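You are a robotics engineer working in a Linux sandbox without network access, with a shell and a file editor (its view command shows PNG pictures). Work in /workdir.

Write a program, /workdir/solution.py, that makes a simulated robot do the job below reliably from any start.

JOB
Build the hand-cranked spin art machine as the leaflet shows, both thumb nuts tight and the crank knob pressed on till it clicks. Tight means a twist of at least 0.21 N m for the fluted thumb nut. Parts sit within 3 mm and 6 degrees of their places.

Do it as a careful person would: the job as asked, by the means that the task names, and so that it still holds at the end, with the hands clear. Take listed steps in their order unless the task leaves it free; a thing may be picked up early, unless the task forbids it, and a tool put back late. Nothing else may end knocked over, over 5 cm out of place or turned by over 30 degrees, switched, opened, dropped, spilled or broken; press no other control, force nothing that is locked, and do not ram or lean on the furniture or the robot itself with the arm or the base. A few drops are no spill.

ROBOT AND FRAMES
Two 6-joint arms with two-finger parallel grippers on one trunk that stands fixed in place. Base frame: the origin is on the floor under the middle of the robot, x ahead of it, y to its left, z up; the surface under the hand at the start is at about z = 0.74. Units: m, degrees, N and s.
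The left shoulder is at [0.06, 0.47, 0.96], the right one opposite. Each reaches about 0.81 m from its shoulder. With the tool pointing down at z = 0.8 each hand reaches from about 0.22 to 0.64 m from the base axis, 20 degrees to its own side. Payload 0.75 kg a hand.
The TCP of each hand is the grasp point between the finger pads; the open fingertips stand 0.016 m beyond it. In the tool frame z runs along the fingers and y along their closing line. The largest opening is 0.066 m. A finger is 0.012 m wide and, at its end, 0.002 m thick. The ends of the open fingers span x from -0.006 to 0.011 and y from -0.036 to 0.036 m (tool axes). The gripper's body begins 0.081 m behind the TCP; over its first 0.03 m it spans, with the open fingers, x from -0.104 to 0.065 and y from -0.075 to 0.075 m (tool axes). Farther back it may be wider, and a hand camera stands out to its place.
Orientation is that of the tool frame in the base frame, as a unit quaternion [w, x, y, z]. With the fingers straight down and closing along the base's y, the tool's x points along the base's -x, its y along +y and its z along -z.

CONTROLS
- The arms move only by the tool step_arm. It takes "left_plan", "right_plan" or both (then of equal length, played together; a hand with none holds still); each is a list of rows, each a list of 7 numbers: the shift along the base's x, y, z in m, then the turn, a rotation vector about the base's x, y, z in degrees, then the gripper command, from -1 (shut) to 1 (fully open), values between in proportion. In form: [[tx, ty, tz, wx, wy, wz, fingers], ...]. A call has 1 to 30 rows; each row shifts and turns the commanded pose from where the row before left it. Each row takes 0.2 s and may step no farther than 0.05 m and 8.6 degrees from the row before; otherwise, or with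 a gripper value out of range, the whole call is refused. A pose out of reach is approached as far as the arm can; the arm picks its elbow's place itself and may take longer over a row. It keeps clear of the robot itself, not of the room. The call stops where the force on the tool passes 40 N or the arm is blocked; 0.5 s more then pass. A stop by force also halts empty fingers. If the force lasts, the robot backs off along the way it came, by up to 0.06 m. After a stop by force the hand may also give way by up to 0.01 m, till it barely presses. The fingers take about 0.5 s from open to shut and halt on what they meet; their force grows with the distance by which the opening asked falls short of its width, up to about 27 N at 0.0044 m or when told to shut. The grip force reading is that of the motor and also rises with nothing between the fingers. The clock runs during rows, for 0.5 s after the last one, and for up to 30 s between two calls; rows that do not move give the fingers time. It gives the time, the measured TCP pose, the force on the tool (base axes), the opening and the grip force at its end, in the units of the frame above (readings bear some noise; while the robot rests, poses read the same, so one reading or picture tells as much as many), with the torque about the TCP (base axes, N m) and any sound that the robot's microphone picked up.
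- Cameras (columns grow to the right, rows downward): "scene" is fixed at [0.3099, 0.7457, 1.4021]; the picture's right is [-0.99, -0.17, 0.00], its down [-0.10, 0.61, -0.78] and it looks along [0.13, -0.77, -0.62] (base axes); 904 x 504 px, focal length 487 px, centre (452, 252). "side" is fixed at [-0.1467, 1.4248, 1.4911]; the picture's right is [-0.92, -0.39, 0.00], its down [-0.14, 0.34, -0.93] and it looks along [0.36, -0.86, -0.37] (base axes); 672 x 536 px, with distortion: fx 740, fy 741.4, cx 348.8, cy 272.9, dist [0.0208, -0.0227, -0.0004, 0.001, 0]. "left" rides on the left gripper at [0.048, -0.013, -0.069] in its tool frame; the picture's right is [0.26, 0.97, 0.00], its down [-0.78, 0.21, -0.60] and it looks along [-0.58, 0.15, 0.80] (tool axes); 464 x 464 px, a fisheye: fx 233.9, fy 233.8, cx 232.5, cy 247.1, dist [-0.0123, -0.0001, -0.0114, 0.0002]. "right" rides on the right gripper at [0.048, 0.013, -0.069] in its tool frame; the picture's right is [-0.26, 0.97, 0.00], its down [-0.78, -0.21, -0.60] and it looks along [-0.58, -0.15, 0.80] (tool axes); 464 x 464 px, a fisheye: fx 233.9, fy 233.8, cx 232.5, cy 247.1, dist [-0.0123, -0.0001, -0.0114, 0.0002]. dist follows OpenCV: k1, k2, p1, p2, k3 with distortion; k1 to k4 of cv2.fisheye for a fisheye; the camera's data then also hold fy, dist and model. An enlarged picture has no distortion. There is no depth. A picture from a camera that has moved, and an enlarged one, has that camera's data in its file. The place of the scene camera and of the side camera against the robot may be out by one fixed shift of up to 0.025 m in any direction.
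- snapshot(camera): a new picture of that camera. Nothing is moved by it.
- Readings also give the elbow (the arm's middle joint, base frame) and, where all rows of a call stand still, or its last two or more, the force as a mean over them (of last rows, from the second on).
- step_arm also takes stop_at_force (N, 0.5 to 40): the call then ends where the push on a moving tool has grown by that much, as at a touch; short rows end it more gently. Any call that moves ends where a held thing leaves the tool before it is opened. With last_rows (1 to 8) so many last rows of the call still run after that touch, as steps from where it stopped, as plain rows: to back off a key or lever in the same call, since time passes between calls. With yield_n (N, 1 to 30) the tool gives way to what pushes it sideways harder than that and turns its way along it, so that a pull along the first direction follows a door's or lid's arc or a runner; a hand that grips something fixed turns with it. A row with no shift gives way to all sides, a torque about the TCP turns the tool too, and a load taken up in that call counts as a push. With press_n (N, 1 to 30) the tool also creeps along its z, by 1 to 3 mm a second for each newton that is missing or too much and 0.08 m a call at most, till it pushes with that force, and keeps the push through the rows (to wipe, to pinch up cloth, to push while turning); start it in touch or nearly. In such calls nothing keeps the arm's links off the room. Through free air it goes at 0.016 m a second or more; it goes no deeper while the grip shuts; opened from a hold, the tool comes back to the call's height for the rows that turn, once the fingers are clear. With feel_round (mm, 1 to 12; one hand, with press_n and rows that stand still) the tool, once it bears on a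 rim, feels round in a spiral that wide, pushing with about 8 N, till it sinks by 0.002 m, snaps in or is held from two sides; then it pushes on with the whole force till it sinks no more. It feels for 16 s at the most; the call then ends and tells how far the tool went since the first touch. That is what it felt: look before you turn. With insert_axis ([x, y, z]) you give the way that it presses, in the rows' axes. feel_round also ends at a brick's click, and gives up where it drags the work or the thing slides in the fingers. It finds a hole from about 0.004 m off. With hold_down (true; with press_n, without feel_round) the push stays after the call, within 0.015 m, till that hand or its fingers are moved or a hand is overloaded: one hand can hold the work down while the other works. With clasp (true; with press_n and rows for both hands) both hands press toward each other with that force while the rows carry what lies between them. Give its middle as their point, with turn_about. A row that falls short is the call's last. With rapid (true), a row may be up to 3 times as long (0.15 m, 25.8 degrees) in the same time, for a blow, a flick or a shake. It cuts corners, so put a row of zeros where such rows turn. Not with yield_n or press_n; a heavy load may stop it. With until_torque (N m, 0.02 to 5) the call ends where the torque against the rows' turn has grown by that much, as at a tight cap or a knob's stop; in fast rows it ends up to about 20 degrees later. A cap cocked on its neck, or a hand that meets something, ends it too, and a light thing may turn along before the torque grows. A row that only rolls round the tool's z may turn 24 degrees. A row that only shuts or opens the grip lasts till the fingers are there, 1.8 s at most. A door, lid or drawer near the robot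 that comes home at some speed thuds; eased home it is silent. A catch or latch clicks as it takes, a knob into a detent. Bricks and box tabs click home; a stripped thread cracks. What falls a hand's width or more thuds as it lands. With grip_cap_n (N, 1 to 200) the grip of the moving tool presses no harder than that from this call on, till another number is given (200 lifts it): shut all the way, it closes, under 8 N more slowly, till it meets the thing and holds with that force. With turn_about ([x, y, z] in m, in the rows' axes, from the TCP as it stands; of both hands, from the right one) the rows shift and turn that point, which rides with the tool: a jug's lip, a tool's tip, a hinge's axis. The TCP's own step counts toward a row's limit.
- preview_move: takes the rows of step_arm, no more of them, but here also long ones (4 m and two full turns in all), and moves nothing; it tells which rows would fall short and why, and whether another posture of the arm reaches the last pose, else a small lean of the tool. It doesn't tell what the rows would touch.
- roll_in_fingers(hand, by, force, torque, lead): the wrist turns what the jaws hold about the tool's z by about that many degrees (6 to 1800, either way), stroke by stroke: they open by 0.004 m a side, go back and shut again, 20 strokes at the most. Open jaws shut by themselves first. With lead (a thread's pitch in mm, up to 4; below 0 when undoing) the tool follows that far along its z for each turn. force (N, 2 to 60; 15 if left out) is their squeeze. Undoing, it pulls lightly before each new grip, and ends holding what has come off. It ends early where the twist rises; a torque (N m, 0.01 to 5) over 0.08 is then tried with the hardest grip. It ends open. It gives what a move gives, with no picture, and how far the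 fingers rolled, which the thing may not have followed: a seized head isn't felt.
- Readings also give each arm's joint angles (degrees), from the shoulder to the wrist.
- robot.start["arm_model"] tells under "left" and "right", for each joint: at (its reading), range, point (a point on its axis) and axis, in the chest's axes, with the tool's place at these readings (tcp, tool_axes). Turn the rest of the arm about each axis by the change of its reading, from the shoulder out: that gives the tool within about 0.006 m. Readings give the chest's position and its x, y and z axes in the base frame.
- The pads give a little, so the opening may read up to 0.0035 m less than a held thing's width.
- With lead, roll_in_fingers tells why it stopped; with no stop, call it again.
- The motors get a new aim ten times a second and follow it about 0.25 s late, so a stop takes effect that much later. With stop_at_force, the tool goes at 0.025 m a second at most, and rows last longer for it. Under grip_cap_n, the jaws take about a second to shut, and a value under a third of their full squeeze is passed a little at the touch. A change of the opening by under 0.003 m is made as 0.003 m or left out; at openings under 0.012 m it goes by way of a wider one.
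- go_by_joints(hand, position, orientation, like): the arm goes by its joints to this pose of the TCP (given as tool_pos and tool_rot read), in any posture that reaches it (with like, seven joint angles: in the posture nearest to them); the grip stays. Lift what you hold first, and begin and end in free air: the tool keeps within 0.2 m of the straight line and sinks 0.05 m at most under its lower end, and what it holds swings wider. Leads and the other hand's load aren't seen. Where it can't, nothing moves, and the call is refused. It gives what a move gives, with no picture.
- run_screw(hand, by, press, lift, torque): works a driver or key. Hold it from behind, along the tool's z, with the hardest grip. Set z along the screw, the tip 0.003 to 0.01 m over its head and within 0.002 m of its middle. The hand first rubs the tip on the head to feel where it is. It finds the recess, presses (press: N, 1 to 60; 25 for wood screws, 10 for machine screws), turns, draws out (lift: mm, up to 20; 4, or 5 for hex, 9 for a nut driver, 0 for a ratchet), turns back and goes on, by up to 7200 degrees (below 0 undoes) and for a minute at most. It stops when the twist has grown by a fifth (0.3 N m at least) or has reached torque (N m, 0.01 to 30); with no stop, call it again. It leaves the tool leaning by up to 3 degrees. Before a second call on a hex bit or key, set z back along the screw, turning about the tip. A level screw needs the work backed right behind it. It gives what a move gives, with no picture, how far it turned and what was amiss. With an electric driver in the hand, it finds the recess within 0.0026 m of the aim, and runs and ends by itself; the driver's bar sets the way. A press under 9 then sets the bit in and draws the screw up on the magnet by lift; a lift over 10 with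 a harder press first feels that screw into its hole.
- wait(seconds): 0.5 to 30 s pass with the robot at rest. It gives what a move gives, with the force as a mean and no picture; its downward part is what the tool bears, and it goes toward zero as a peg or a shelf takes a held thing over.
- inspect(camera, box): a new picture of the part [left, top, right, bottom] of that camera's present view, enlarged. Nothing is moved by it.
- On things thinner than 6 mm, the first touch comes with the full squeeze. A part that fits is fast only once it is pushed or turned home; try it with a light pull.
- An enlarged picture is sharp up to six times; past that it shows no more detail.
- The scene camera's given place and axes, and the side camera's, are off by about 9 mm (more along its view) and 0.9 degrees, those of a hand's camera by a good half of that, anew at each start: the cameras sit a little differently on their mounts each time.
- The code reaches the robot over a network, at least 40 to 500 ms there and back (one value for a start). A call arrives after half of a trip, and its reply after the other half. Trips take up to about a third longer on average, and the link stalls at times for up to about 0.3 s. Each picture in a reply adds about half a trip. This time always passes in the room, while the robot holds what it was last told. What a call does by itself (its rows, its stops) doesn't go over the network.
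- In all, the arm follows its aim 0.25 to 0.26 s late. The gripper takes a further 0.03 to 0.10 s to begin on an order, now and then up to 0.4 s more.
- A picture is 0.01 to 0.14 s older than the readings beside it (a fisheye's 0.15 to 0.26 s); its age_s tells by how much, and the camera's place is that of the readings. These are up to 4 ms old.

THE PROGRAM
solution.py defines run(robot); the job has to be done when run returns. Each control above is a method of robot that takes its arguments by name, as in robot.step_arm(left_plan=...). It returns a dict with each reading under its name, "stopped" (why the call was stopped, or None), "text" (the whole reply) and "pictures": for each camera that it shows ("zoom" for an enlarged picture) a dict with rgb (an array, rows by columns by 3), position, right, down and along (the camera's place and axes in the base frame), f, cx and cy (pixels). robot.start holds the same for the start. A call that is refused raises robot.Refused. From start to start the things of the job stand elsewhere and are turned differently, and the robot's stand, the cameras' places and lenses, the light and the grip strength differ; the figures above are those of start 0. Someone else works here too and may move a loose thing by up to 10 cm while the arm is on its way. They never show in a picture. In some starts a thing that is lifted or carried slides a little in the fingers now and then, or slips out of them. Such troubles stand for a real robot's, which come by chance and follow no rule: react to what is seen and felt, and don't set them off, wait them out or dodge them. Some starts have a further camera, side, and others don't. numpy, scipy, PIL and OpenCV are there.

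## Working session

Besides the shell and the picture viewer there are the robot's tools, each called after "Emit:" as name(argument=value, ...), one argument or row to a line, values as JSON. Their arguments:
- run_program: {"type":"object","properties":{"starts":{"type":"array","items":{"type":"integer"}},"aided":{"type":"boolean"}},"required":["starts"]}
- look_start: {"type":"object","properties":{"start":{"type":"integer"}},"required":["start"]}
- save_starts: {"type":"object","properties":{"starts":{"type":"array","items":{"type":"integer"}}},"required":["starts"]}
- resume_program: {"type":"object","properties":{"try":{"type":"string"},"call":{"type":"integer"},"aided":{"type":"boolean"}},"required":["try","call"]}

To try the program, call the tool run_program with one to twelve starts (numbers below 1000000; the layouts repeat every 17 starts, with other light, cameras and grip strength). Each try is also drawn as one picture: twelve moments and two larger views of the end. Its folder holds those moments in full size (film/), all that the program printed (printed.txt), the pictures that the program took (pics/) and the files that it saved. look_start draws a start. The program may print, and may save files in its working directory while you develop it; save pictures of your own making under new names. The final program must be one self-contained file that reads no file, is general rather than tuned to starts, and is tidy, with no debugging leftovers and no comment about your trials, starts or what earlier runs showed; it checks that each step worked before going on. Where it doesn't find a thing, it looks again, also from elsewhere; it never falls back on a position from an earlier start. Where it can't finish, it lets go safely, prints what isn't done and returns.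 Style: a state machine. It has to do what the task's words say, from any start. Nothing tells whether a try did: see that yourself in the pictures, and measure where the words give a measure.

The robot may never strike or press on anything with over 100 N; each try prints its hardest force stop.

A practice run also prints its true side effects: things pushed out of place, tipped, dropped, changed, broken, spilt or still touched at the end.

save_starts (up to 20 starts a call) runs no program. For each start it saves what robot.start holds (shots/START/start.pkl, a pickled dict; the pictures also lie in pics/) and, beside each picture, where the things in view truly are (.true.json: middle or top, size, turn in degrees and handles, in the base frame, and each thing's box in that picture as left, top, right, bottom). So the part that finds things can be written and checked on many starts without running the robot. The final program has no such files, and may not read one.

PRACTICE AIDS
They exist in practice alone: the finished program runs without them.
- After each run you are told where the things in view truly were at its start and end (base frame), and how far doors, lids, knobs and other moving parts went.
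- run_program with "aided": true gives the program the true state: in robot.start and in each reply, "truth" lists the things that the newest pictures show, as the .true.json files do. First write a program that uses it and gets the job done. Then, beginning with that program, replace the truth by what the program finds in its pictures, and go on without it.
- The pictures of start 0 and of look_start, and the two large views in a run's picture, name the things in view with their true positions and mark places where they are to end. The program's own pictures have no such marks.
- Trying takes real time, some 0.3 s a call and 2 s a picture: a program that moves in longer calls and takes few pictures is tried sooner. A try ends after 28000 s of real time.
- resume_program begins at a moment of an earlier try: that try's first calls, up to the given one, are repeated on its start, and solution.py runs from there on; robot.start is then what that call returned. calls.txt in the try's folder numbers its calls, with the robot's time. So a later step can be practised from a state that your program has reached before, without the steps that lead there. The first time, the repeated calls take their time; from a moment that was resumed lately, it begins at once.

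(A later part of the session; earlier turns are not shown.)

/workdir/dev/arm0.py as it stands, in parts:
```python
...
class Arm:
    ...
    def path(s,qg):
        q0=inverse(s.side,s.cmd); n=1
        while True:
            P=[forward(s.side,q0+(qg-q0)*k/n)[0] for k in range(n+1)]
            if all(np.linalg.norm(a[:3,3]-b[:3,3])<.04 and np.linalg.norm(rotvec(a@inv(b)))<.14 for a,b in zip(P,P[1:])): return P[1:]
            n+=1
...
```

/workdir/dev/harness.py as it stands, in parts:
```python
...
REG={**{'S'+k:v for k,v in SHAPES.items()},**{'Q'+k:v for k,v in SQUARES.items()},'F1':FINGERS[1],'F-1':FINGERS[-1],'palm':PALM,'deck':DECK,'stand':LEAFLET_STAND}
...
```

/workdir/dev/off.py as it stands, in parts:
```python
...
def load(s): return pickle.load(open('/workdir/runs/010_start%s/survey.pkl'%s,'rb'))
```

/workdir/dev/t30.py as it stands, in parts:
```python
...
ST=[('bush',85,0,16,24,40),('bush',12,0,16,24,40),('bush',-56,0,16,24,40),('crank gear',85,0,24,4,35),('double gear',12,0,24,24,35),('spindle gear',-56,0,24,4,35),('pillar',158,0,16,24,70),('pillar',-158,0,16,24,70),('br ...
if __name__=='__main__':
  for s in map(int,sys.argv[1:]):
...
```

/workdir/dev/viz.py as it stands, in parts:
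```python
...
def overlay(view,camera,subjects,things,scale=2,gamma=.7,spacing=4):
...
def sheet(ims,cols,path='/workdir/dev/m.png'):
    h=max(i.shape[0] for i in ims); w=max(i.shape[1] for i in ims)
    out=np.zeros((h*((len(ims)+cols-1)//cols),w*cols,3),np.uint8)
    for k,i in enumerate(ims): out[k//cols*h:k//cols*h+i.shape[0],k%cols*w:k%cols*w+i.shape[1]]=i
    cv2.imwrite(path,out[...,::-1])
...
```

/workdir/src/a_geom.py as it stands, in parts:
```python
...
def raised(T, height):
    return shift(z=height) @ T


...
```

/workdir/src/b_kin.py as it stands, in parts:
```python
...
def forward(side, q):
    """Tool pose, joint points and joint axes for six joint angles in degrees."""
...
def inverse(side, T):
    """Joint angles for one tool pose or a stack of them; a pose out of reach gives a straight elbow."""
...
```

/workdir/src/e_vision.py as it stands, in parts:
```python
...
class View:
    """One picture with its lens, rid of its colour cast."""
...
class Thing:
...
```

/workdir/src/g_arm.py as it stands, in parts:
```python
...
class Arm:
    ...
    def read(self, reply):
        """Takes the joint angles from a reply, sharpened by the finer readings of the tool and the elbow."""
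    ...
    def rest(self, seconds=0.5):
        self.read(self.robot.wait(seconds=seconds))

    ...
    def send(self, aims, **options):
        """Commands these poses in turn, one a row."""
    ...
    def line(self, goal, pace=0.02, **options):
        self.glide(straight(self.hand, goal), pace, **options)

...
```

```bash
cd /workdir; cut -c1-260 runs/012_start11/log.txt; ls runs/012_start11/pics | sed -n '9,14p'; tail -3 runs/012_start11/texts.txt | cut -c1-400
```

```text
0 0s CALIBRATE 0 bush
7 8s   mount True
8 8s   obs l d [ 2.3  0.1 -3.2  0.5 -0.8 -0.2] base:88
11 13s   obs l d [ 0.1  0.1 -0.2 -0.1 -0.1  0.1] base:93
14 18s   obs l d [-0.5  0.4  0.  -0.1 -0.1  0.5] base:89
19 26s   mount True
20 26s   obs r d [-5.6 14.7 -3.  -0.6 -2.3 -2.3] base:85
23 31s   obs r d [ 4.6  0.2  0.4  0.3 -0.6  0.7] base:80
26 36s   obs r d [ 0.4 -1.5 -1.  -0.3  0.4 -0.1] base:68
26 36s SURVEY 0 bush
29 39s   obs r d [ 0.8  0.4 -0.3  0.2 -0.2  0.3] base:73
29 39s   leaflet None
37 39s   obs r d [ 0.1 -1.1 -0.3  0.2 -0.1  0.1] cradle:93 double gear:86 ~crank gear:70 nut:91 pillar:86 crank arm:88 bush:86 bush:88 nut:87 bush:81 knob:75 pillar:84
37 39s   found [('cradle', 93, (361, -508)), ('double gear', 86, (399, -317)), ('crank gear', 70, (548, -227)), ('nut', 91, (419, -176)), ('pillar', 86, (348, -226)), ('crank arm', 88, (516, 272)), ('bush', 86, (210, 79)), ('bush', 88, (270, 75)), ('nut', 87, 
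40 50s   obs r d [ 0.6 -0.6  0.1 -0.1 -0.   0.2] double gear:83 crank gear:87 nut:98
40 50s   leaflet [241.1  18.8]
41 50s   obs r d [-0.2 -0.   0.7  0.1 -0.   0. ] bridge:96 teal bottle:87 spindle gear:87
41 50s   found [('bridge', 96, (541, 56)), ('teal bottle', 87, (566, -411)), ('spindle gear', 87, (484, -411))] missing ['pink bottle', 'bowl', 'canvas', 'ring']
44 56s   obs r d [-0.2 -1.5  0.8  0.1 -0.1  0.1] cradle:80 double gear:73 crank gear:72 teal bottle:65 spindle gear:93
45 56s   found [] missing ['pink bottle', 'bowl', 'canvas', 'ring']
48 61s   obs r d [ 0.4 -0.2 -0.1 -0.1 -0.  -0.1] base:81
48 61s   obs r d [-0.4  0.5  0.6  0.1  0.   0.1] cradle:92 double gear:88 ~crank gear:59 nut:92 pillar:99 teal bottle:94 spindle gear:88
49 61s   obs r d [-0.2  0.  -0.3  0.  -0.1  0. ] canvas:96 pink bottle:90
49 61s   found [('canvas', 96, (278, -338)), ('pink bottle', 90, (239, -479))] missing ['bowl', 'ring']
53 68s   obs l d [-0.6 -0.6 -0.2 -0.1  0.1 -0.3] base:89
53 68s   obs l d [-1.3  2.7 -1.   0.2 -0.2  0.2] crank arm:75 bush:100 bush:100 nut:84 bush:91 knob:67 pillar:65 bridge:95
54 68s   obs l d [ 0.1 -0.6  0.6  0.2  0.1  0. ] bowl:82 ~pillar:69
54 68s   found [('bowl', 82, (323, 382)), ('pillar', 69, (225, 157))] missing ['ring']
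57 73s   obs l d [ 0.4  1.   0.2  0.1  0.  -0.1] base:63
57 73s   obs l d [ 0.   1.5  0.6  0.1 -0.   0.1] crank arm:65 bridge:95
57 73s   obs l d [-0.1 -0.   0.1 -0.  -0.  -0. ] ring:86
57 73s   found [('ring', 86, (553, 433))] missing []
60 78s   obs l d [-1.7  0.7  1.7 -0.1  0.  -0.2] crank arm:78 ring:94
60 78s   found [] missing []
63 83s   obs l d [-0.2 -0.1  0.8 -0.3  0.  -0. ] base:95
63 83s   obs l d [-0.   0.5  0.4  0.  -0.1 -0. ] bowl:76 ring:92
63 83s   found [] missing []
63 83s CHOOSE 0 bush
63 83s   plan 2.2 left bush [272.3  74.9] lean 8 seat cpu 0.6
63 83s APPROACH 0 bush
66 90s   obs l d [-0.3  0.4 -0.4  0.2  0.1  0.1] base:94
66 90s   obs l d [ 0.8  0.7 -1.1  0.1 -0.4 -0. ] ~nut:86 ~pillar:0 ~bush:100 bush:96 nut:79 ~knob:58 pillar:86 ~pillar:38
66 90s   doubted pillar [224.6 156.7]
67 90s   obs l d [ 0.  -0.  -0.3 -0.1 -0.  -0. ] bush:82
67 90s   plan 1.8 left bush [272.1  74.5] lean 8 seat cpu 0.5
67 90s TAKE 0 bush
68 93s   home 1.6 in 1 [ 1.2 -0.4 -1.   0.  -0.7  0.1]
72 96s   obs l d [-0.1  0.1 -0.3 -0.  -0.  -0. ] bush:87
79 102s   hold True 84 moved(tool) [-0.2 -0.1 -0.3  0.3 -0.1 -0.1] open 18.7
79 102s CARRY 0 bush
80 107s INSERT 0 bush
83 108s   hold True 88 moved(tool) [ 0.   0.  -0.1 -0.  -0.2  0. ] open 18.7
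83 108s   obs l d [ 1.9 -0.9 -0.4  0.  -0.1 -0. ] base:93
86 112s   home 0.5 in 2 [ 0.4  0.   0.4  0.1 -0.3 -0.1]
87 113s   sink to 25.0 short 8.6 [ 1.  -2.5 33.6 -0.7 -0.5 -0.1] F [-1.3  0.6 10.5]
88 119s   wiggle 25.0 short 7.1 [ 1.  -1.9 32.1 -0.4 -0.5 -0.2] F [ 2.7 -4.7  0.3]
88 119s SETBACK the bush does not go on
88 119s RECOVER 0 bush
89 120s CARRY 0 bush
90 122s INSERT 0 bush
93 123s   hold True 89 moved(tool) [ 2.1  0.1 -1.6 -0.6 21.1  1.2] open 18.3
93 123s   obs l d [ 0.2 -0.1 -0.   0.  -0.   0. ] base:94
96 127s   home 0.3 in 2 [-0.2 -0.1 -0.1  0.1  0.2  0.2]
97 129s   sink to 25.0 short 9.5 [ 0.8 -2.1 34.5 -0.6 -0.1  0.2] F [-3.6  4.8 13.1]
98 134s   wiggle 25.0 short 8.7 [ 1.4 -2.7 33.7 -0.7 -0.5 -0.1] F [ 2.1 -2.8 -1. ]
98 134s SETBACK the bush does not go on
98 134s RECOVER 0 bush
99 136s CARRY 0 bush
100 137s INSERT 0 bush
103 138s   hold True 81 moved(tool) [ 0.4  0.3 -0.8  0.2 10.2 -0.2] open 18.3
103 138s   obs l d [ 1.2  0.2 -0.5 -0.  -0.  -0. ] base:83
110 146s   home 0.8 in 6 [ 0.6 -0.5 -0.   0.1 -0.2  0.1]
111 148s   sink to 25.0 short 8.1 [ 1.2 -1.4 33.1 -0.7 -0.5  0. ] F [-8.  12.6 15.9]
112 154s   wiggle 25.0 short 3.4 [ 1.3 -0.3 28.4 -0.4 -0.1 -0.2] F [ 7.8 -9.  -4.7]
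113 156s   sink to -2.0 short 5.0 [ 2.5 -2.8  3.  -0.7 -0.5 -0. ] F [-1.6  4.   8.2]
114 161s   wiggle -3.0 short 6.1 [ 2.5 -2.6  3.1 -0.8 -0.6 -0. ] F [  9.5 -10.6  -6.2]
115 167s   wiggle -3.0 short 6.1 [ 2.5 -2.4  3.1 -0.6 -0.5 -0.5] F [  8.2 -10.4  -5.9]
115 167s SETBACK the bush does not go home
115 167s END done 0 real 180 cpu 18
007_left.json
007_left.png
008_zoom.json
008_zoom.png
009_left.json
009_left.png
113 step_arm {} left joints allow a turn about the tool's z of: [160.0, -200.0] []
114 step_arm {} left joints allow a turn about the tool's z of: [160.0, -200.0] []
115 step_arm {} left joints allow a turn about the tool's z of: [160.0, -200.0] []
```

```bash
cd /workdir; cat > dev/fv.py <<'E'
"""fv.py RUN n[:tag][:view index] ... -> dev/m.png"""
from harness import *
from viz import overlay,sheet
import glob
def pic(run,n,meta,white):
    for r in run.split(','):
        f=glob.glob('/workdir/runs/%s/pics/%03d_*.png'%(r,n+1))
        if f: return View(dict(meta,rgb=cv2.imread(f[0])[...,::-1]),white)
def mk(l): return [Thing(k,p,REG[s]) for k,p,s in l]
if __name__=='__main__':
    run=sys.argv[1]; F=pickle.load(open('/workdir/runs/%s/fits.pkl'%run.split(',')[0],'rb')); ims=[]; sc=float(os.environ.get('S',1))
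    for a in sys.argv[2:]:
        n,tag,vi=(a.split(':')+['',''])[:3]
        fs=[f for f in F if f['n']==int(n) and f['tag'].startswith(tag)]; f=fs[-1]; subs=mk(f['sub']); th=subs+mk(f['things'])
        if not tag: subs=[t for t in th if t.kind in KIT or t.kind in('base','finger')]
        for k,v in enumerate(f['views']):
            if vi=='' or int(vi)==k:
                V=pic(run,*v); im=overlay(V,f['camera'],subs,th,scale=sc*464/V.rgb.shape[0],gamma=.6,spacing=6); ims.append(cv2.putText(im,a,(4,16),0,.55,(255,0,0),1))
    sheet(ims,int(os.environ.get('C',3)))
E
cd dev; ls ../runs/012_start11/pics | grep png | tail -8; python fv.py 012_start11 83 93 103
```

```text
094_left.png
095_zoom.png
099_left.png
100_zoom.png
111_left.png
112_zoom.png
123_left.png
124_zoom.pngTraceback (most recent call last):
  File "/workdir/dev/fv.py", line 18, in <module>
    V=pic(run,*v); im=overlay(V,f['camera'],subs,th,scale=sc*464/V.rgb.shape[0],gamma=.6,spacing=6); ims.append(cv2.putText(im,a,(4,16),0,.55,(255,0,0),1))
                                                                 ^^^^^
AttributeError: 'NoneType' object has no attribute 'rgb'
```

View /workdir/dev/m.png

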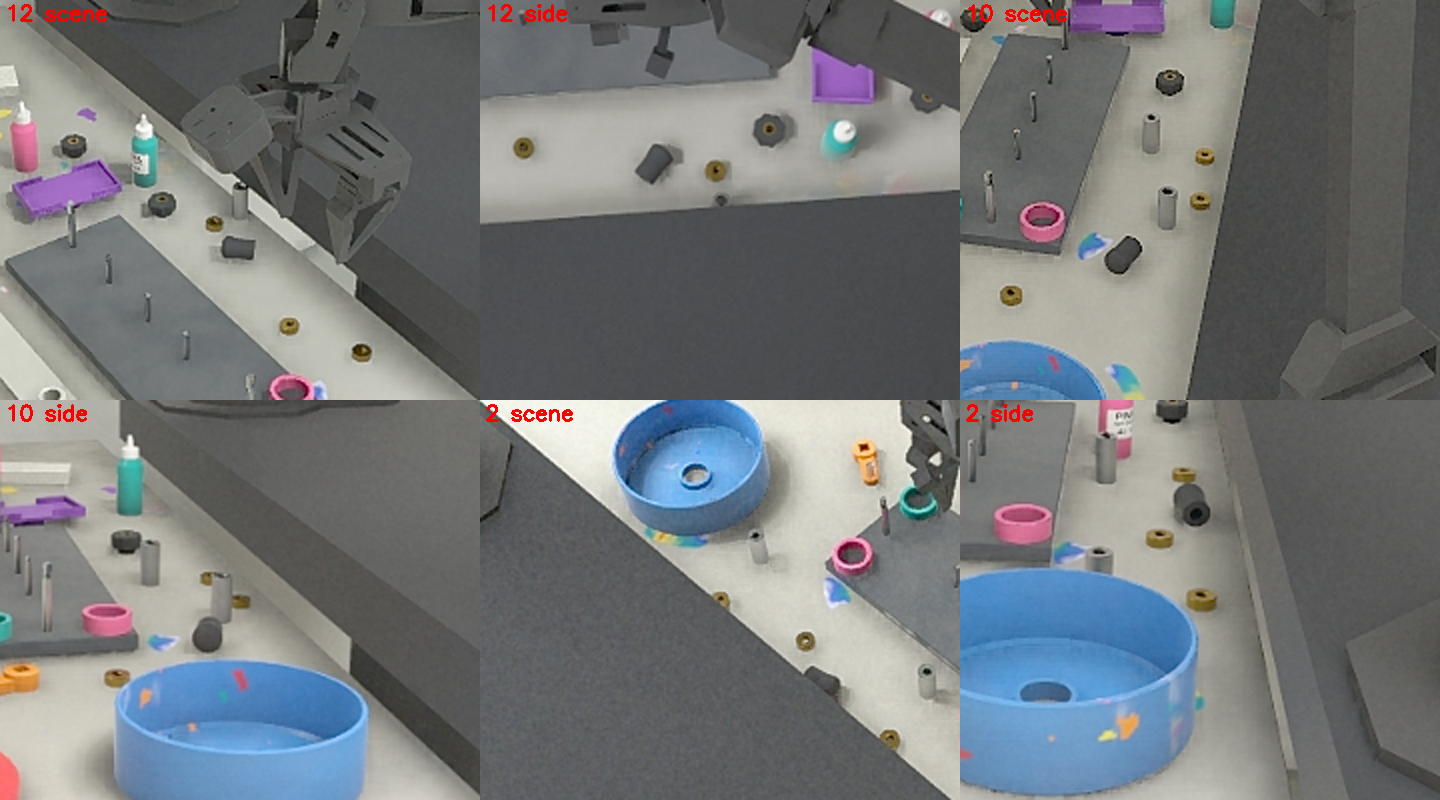

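```bash
cd /workdir; python - <<'E'
p='/workdir/dev/fv.py'
s=open(p).read()
a=s.index("    for r in run.split"); b=s.index("def mk(")
s=s[:a]+'''    r='/workdir/runs/'+run
    calls=[int(l.split()[0]) for l in open(r+'/calls.txt') if 'snapshot' in l or 'inspect' in l]
    fs=sorted(glob.glob(r+'/pics/*.png'),key=lambda f:int(os.path.basename(f).split('_')[0]))
    return View(dict(meta,rgb=cv2.imread(fs[calls.index(n)-len(calls)])[...,::-1]),white)
'''+s[b:]
open(p,'w').write(s)
E
cd dev; python fv.py 012_start11 83 93 103
```

```text
(no output)
```

View /workdir/dev/m.png

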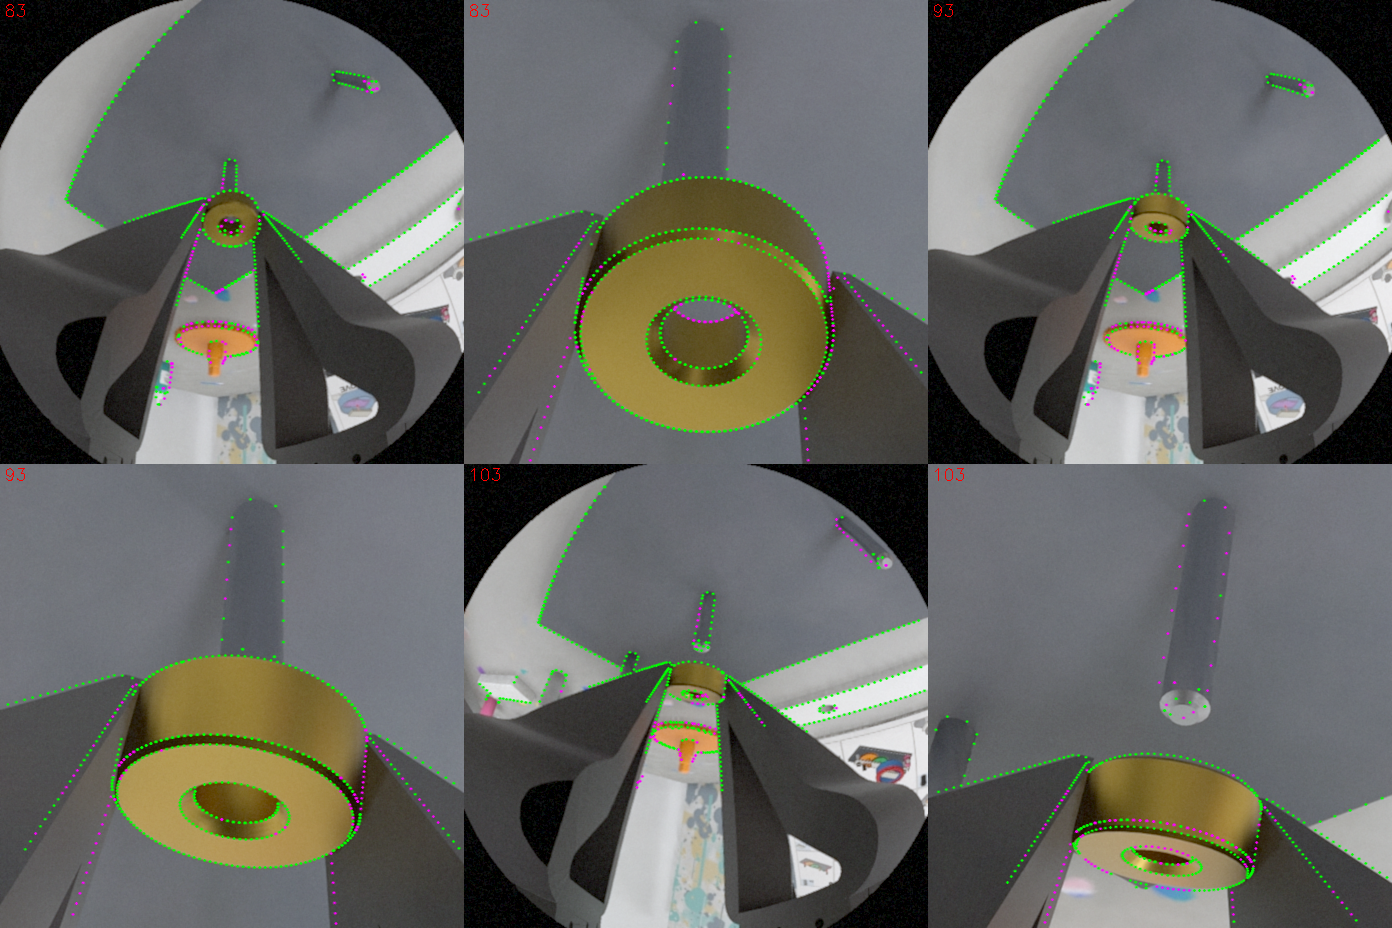

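```bash
cd /workdir; cat > dev/x1.py <<'E'
from harness import *
import harness
def go(B):
    a=B.arm; a.line(raised(a.hand,.04)); a.rest(); out=[]
    qc=inverse(a.side,a.aim); d=np.array([1,1,-1,1,1,1.])
    seq=[.5*d*np.array([1,3,2,1,1,1])]+[.04*d]*14+[0*d]*2+[.15*d]*6+[-.1*d*np.array([.5,2,1,.5,.6,.6])]*14+[0*d]
    for st in seq:
        qc=qc+st; a.send([forward(a.side,qc)[0]]*2); out.append((qc.copy(),a.q.copy()))
    a.rest(5); out.append((qc.copy(),a.q.copy()))
    pickle.dump(out,open('x1.pkl','wb'))
E
echo '{"resume":["012_start11",80],"stop":0,"exec":"import x1; x1.go(B)"}' > dev/ctl.json
```

```text
(no output)
```

Emit:
resume_program(
  try="012_start11",
  call=80,
)

```text
start 11: the program ran to its end; ended at 155 s after 41 calls; force stops 0; side effects: sa bush2 is still touched; picture: runs/013_start11/film.png
truly, at the start (base frame, m): spin art base middle [0.384, 0.05, 0.777], turned -90.0 degrees; brass bush middle [0.283, 0.197, 0.744], turned 15.0 degrees; brass bush middle [0.212, 0.079, 0.744], turned -7.0 degrees; brass bush middle [0.272, 0.075, 0.744], turned -125.0 degrees; crank gear middle [0.546, -0.234, 0.767], turned -84.0 degrees; double gear middle [0.397, -0.319, 0.755], turned -89.0 degrees; spindle gear middle [0.482, -0.413, 0.775], turned 108.0 degrees; spacer pillar middle [0.225, 0.022, 0.76], turned 27.0 degrees; spacer pillar middle [0.347, -0.228, 0.76], turned -146.0 degrees; bridge bar middle [0.543, 0.051, 0.75], turned -89.0 degrees; spin paint bottle middle [0.234, -0.479, 0.784], turned -9.0 degrees; spin paint bottle middle [0.563, -0.414, 0.784], turned 140.0 degrees; splash bowl middle [0.327, 0.381, 0.766], turned -87.0 degrees; canvas cradle middle [0.356, -0.505, 0.752], turned 21.0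 degrees; mini canvas middle [0.275, -0.339, 0.748], turned 44.0 degrees; guard ring middle [0.558, 0.433, 0.748], turned 66.0 degrees
truly, at the end (base frame, m): spin art base middle [0.384, 0.05, 0.777], turned -90.0 degrees; brass bush middle [0.283, 0.197, 0.744], turned 15.0 degrees; brass bush middle [0.212, 0.079, 0.744], turned -7.0 degrees; brass bush middle [0.37, -0.047, 0.85], turned -50.0 degrees; crank gear middle [0.546, -0.234, 0.767], turned -84.0 degrees; double gear middle [0.397, -0.319, 0.755], turned -89.0 degrees; spindle gear middle [0.482, -0.413, 0.775], turned 108.0 degrees; spacer pillar middle [0.225, 0.022, 0.76], turned 27.0 degrees; spacer pillar middle [0.347, -0.228, 0.76], turned -146.0 degrees; bridge bar middle [0.543, 0.051, 0.75], turned -89.0 degrees; spin paint bottle middle [0.234, -0.479, 0.784], turned -9.0 degrees; spin paint bottle middle [0.563, -0.414, 0.784], turned 140.0 degrees; splash bowl middle [0.327, 0.381, 0.766], turned -87.0 degrees; canvas cradle middle [0.356, -0.505, 0.752], turned 21.0 degrees; mini canvas middle [0.275, -0.339, 0.748], turned 44.0 degrees; guard ring middle [0.558, 0.433, 0.748], turned 66.0 degrees
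```

```bash
cd /workdir; ls -la . src dev runs; wc -l src/*; cat dev/ctl.json
```

```text
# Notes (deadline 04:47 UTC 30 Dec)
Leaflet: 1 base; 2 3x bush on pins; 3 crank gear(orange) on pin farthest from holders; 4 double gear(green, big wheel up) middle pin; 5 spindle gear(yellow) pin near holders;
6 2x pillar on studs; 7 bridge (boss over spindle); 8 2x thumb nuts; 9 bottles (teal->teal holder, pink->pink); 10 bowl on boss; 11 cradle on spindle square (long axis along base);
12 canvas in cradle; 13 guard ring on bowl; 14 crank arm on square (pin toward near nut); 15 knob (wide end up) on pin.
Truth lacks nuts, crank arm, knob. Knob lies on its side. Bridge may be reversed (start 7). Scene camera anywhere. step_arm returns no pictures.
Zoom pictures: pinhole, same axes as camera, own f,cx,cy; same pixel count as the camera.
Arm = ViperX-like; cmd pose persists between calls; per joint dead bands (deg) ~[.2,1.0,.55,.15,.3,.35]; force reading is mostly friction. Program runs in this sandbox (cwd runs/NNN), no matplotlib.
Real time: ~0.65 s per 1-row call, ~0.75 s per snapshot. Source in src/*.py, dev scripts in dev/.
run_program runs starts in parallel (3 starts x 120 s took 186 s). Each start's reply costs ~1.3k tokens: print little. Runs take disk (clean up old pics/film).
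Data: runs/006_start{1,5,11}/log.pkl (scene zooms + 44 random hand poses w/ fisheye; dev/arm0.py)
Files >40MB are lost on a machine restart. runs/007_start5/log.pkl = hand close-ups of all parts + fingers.
.:
total 40
drwxr-xr-x  8 agent agent 4096 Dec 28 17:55 .
drwxr-xr-x 22 root  root  4096 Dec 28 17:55 ..
drwxr-xr-x  3 agent agent 4096 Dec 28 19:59 dev
drwxr-xr-x  2 agent agent 4096 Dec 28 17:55 pics
drwxr-xr-x 26 agent agent 4096 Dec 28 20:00 runs
drwxr-xr-x 19 agent agent 4096 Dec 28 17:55 shots
-rw-r--r--  1 agent agent   66 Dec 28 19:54 solution.py
drwxr-xr-x  3 agent agent 4096 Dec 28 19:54 src
drwxr-xr-x  3 agent agent 4096 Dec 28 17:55 start0

dev:
total 40072
drwxr-xr-x 3 agent agent    4096 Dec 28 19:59 .
drwxr-xr-x 8 agent agent    4096 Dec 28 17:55 ..
-rw-r--r-- 1 agent agent    5630 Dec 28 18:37 CAM.pkl
-rw-r--r-- 1 agent agent   65575 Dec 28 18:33 H1.pkl
-rw-r--r-- 1 agent agent   65575 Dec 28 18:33 H11.pkl
-rw-r--r-- 1 agent agent   65575 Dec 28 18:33 H5.pkl
-rw-r--r-- 1 agent agent   84288 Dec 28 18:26 W.pkl
-rw-r--r-- 1 agent agent 5838673 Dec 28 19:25 W0.pkl
-rw-r--r-- 1 agent agent 5875629 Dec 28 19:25 W10.pkl
-rw-r--r-- 1 agent agent 5858960 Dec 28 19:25 W12.pkl
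-rw-r--r-- 1 agent agent 5854761 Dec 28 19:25 W16.pkl
-rw-r--r-- 1 agent agent 5858965 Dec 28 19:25 W20.pkl
-rw-r--r-- 1 agent agent 6023044 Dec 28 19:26 W7.pkl
drwxr-xr-x 2 agent agent    4096 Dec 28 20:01 __pycache__
-rw-r--r-- 1 agent agent    2849 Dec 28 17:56 arm0.py
-rw-r--r-- 1 agent agent    3946 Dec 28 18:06 bundle.py
-rw-r--r-- 1 agent agent      68 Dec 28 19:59 ctl.json
-rw-r--r-- 1 agent agent    1240 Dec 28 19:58 fv.py
-rw-r--r-- 1 agent agent    6520 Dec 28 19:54 harness.py
-rw-r--r-- 1 agent agent    1769 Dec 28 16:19 kin_test.py
-rw-r--r-- 1 agent agent    2246 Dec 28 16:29 kin_test2.py
-rw-r--r-- 1 agent agent 3340037 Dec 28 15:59 leaf.png
-rw-r--r-- 1 agent agent     489 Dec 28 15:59 leaf.py
-rw-r--r-- 1 agent agent 1812060 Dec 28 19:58 m.png
-rw-r--r-- 1 agent agent    1033 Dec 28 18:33 o1
-rw-r--r-- 1 agent agent     481 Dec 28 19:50 o1.txt
-rw-r--r-- 1 agent agent    1033 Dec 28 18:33 o11
-rw-r--r-- 1 agent agent     638 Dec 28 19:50 o2.txt
-rw-r--r-- 1 agent agent    2557 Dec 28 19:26 o28
-rw-r--r-- 1 agent agent    1036 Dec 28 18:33 o5
-rw-r--r-- 1 agent agent    1071 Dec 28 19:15 off.py
-rw-r--r-- 1 agent agent    3465 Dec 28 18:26 params.json
-rw-r--r-- 1 agent agent    3164 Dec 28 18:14 params0.json
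-rw-r--r-- 1 agent agent    5114 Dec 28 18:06 pshapes.py
-rw-r--r-- 1 agent agent     940 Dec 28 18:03 t1.py
-rw-r--r-- 1 agent agent     576 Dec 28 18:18 t10.py
-rw-r--r-- 1 agent agent     902 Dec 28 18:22 t11.py
-rw-r--r-- 1 agent agent     757 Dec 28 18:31 t12.py
-rw-r--r-- 1 agent agent    1257 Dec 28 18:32 t13.py
-rw-r--r-- 1 agent agent    1148 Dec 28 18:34 t14.py
-rw-r--r-- 1 agent agent    1828 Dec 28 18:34 t15.py
-rw-r--r-- 1 agent agent     900 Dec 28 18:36 t16.py
-rw-r--r-- 1 agent agent     271 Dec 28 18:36 t17.py
-rw-r--r-- 1 agent agent    1874 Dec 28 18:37 t18.py
-rw-r--r-- 1 agent agent    1144 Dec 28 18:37 t19.py
-rw-r--r-- 1 agent agent     574 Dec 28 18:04 t2.py
-rw-r--r-- 1 agent agent    1106 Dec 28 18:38 t20.py
-rw-r--r-- 1 agent agent     811 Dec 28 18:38 t21.py
-rw-r--r-- 1 agent agent    1173 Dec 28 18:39 t22.py
-rw-r--r-- 1 agent agent     249 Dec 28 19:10 t23.py
-rw-r--r-- 1 agent agent     934 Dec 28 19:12 t24.py
-rw-r--r-- 1 agent agent    1298 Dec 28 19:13 t25.py
-rw-r--r-- 1 agent agent    2696 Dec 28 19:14 t26.py
-rw-r--r-- 1 agent agent    1015 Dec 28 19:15 t27.py
-rw-r--r-- 1 agent agent    2554 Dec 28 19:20 t28.py
-rw-r--r-- 1 agent agent     847 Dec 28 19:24 t29.py
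-rw-r--r-- 1 agent agent    2228 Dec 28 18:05 t3.py
-rw-r--r-- 1 agent agent    2931 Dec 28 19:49 t30.py
-rw-r--r-- 1 agent agent     879 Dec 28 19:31 t31.py
-rw-r--r-- 1 agent agent     504 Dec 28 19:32 t32.py
-rw-r--r-- 1 agent agent    1024 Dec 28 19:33 t33.py
-rw-r--r-- 1 agent agent    1189 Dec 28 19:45 t34.py
-rw-r--r-- 1 agent agent    1119 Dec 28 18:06 t4.py
-rw-r--r-- 1 agent agent    1906 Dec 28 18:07 t5.py
-rw-r--r-- 1 agent agent    1106 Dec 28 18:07 t6.py
-rw-r--r-- 1 agent agent    1644 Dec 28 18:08 t7.py
-rw-r--r-- 1 agent agent     536 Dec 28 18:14 t8.py
-rw-r--r-- 1 agent agent    1462 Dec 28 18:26 t9.out
-rw-r--r-- 1 agent agent    2218 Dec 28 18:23 t9.py
-rw-r--r-- 1 agent agent    1238 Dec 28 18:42 viz.py
-rw-r--r-- 1 agent agent     751 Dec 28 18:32 w.py
-rw-r--r-- 1 agent agent     475 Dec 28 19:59 x1.py

runs:
total 104
drwxr-xr-x 26 agent agent 4096 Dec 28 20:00 .
drwxr-xr-x  8 agent agent 4096 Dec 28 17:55 ..
drwxr-xr-x  2 agent agent 4096 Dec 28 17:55 002_start0
drwxr-xr-x  2 agent agent 4096 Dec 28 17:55 003_start0
drwxr-xr-x  2 agent agent 4096 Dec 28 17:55 004_start0
drwxr-xr-x  2 agent agent 4096 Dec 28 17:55 005_start0
drwxr-xr-x  2 agent agent 4096 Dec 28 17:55 006_start1
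drwxr-xr-x  2 agent agent 4096 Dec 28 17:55 006_start11
drwxr-xr-x  2 agent agent 4096 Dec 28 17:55 006_start5
drwxr-xr-x  2 agent agent 4096 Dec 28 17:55 007_start5
drwxr-xr-x  5 agent agent 4096 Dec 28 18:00 008_start1
drwxr-xr-x  5 agent agent 4096 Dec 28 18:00 008_start11
drwxr-xr-x  5 agent agent 4096 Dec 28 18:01 008_start5
drwxr-xr-x  5 agent agent 4096 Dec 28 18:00 008_start9
drwxr-xr-x  5 agent agent 4096 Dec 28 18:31 009_start1
drwxr-xr-x  5 agent agent 4096 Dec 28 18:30 009_start11
drwxr-xr-x  5 agent agent 4096 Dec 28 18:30 009_start5
drwxr-xr-x  4 agent agent 4096 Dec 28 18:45 010_start0
drwxr-xr-x  4 agent agent 4096 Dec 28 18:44 010_start10
drwxr-xr-x  4 agent agent 4096 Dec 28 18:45 010_start12
drwxr-xr-x  4 agent agent 4096 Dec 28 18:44 010_start16
drwxr-xr-x  4 agent agent 4096 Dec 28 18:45 010_start20
drwxr-xr-x  4 agent agent 4096 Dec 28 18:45 010_start7
drwxr-xr-x  4 agent agent 4096 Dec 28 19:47 011_start12
drwxr-xr-x  5 agent agent 4096 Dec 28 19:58 012_start11
drwxr-xr-x  4 agent agent 4096 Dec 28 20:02 013_start11

src:
total 132
drwxr-xr-x 3 agent agent  4096 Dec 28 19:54 .
drwxr-xr-x 8 agent agent  4096 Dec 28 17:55 ..
drwxr-xr-x 2 agent agent  4096 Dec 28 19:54 __pycache__
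-rw-r--r-- 1 agent agent  2147 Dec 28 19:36 a_geom.py
-rw-r--r-- 1 agent agent  2607 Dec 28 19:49 b_kin.py
-rw-r--r-- 1 agent agent  7845 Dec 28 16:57 c_solids.py
-rw-r--r-- 1 agent agent  6270 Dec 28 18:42 d_parts.py
-rw-r--r-- 1 agent agent 15485 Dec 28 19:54 e_vision.py
-rw-r--r-- 1 agent agent  3600 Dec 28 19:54 f_belief.py
-rw-r--r-- 1 agent agent 11162 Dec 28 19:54 g_arm.py
-rw-r--r-- 1 agent agent  9827 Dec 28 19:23 h_find.py
-rw-r--r-- 1 agent agent 10661 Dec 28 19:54 i_world.py
-rw-r--r-- 1 agent agent  5793 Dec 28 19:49 j_space.py
-rw-r--r-- 1 agent agent 11906 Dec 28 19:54 k_plan.py
-rw-r--r-- 1 agent agent 19602 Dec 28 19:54 l_task.py
      0 src/__pycache__
     88 src/a_geom.py
     54 src/b_kin.py
    175 src/c_solids.py
    114 src/d_parts.py
    286 src/e_vision.py
     73 src/f_belief.py
    231 src/g_arm.py
    179 src/h_find.py
    191 src/i_world.py
    108 src/j_space.py
    207 src/k_plan.py
    450 src/l_task.py
   2156 total
{"resume":["012_start11",80],"stop":0,"exec":"import x1; x1.go(B)"}wc: src/__pycache__: Is a directory
```

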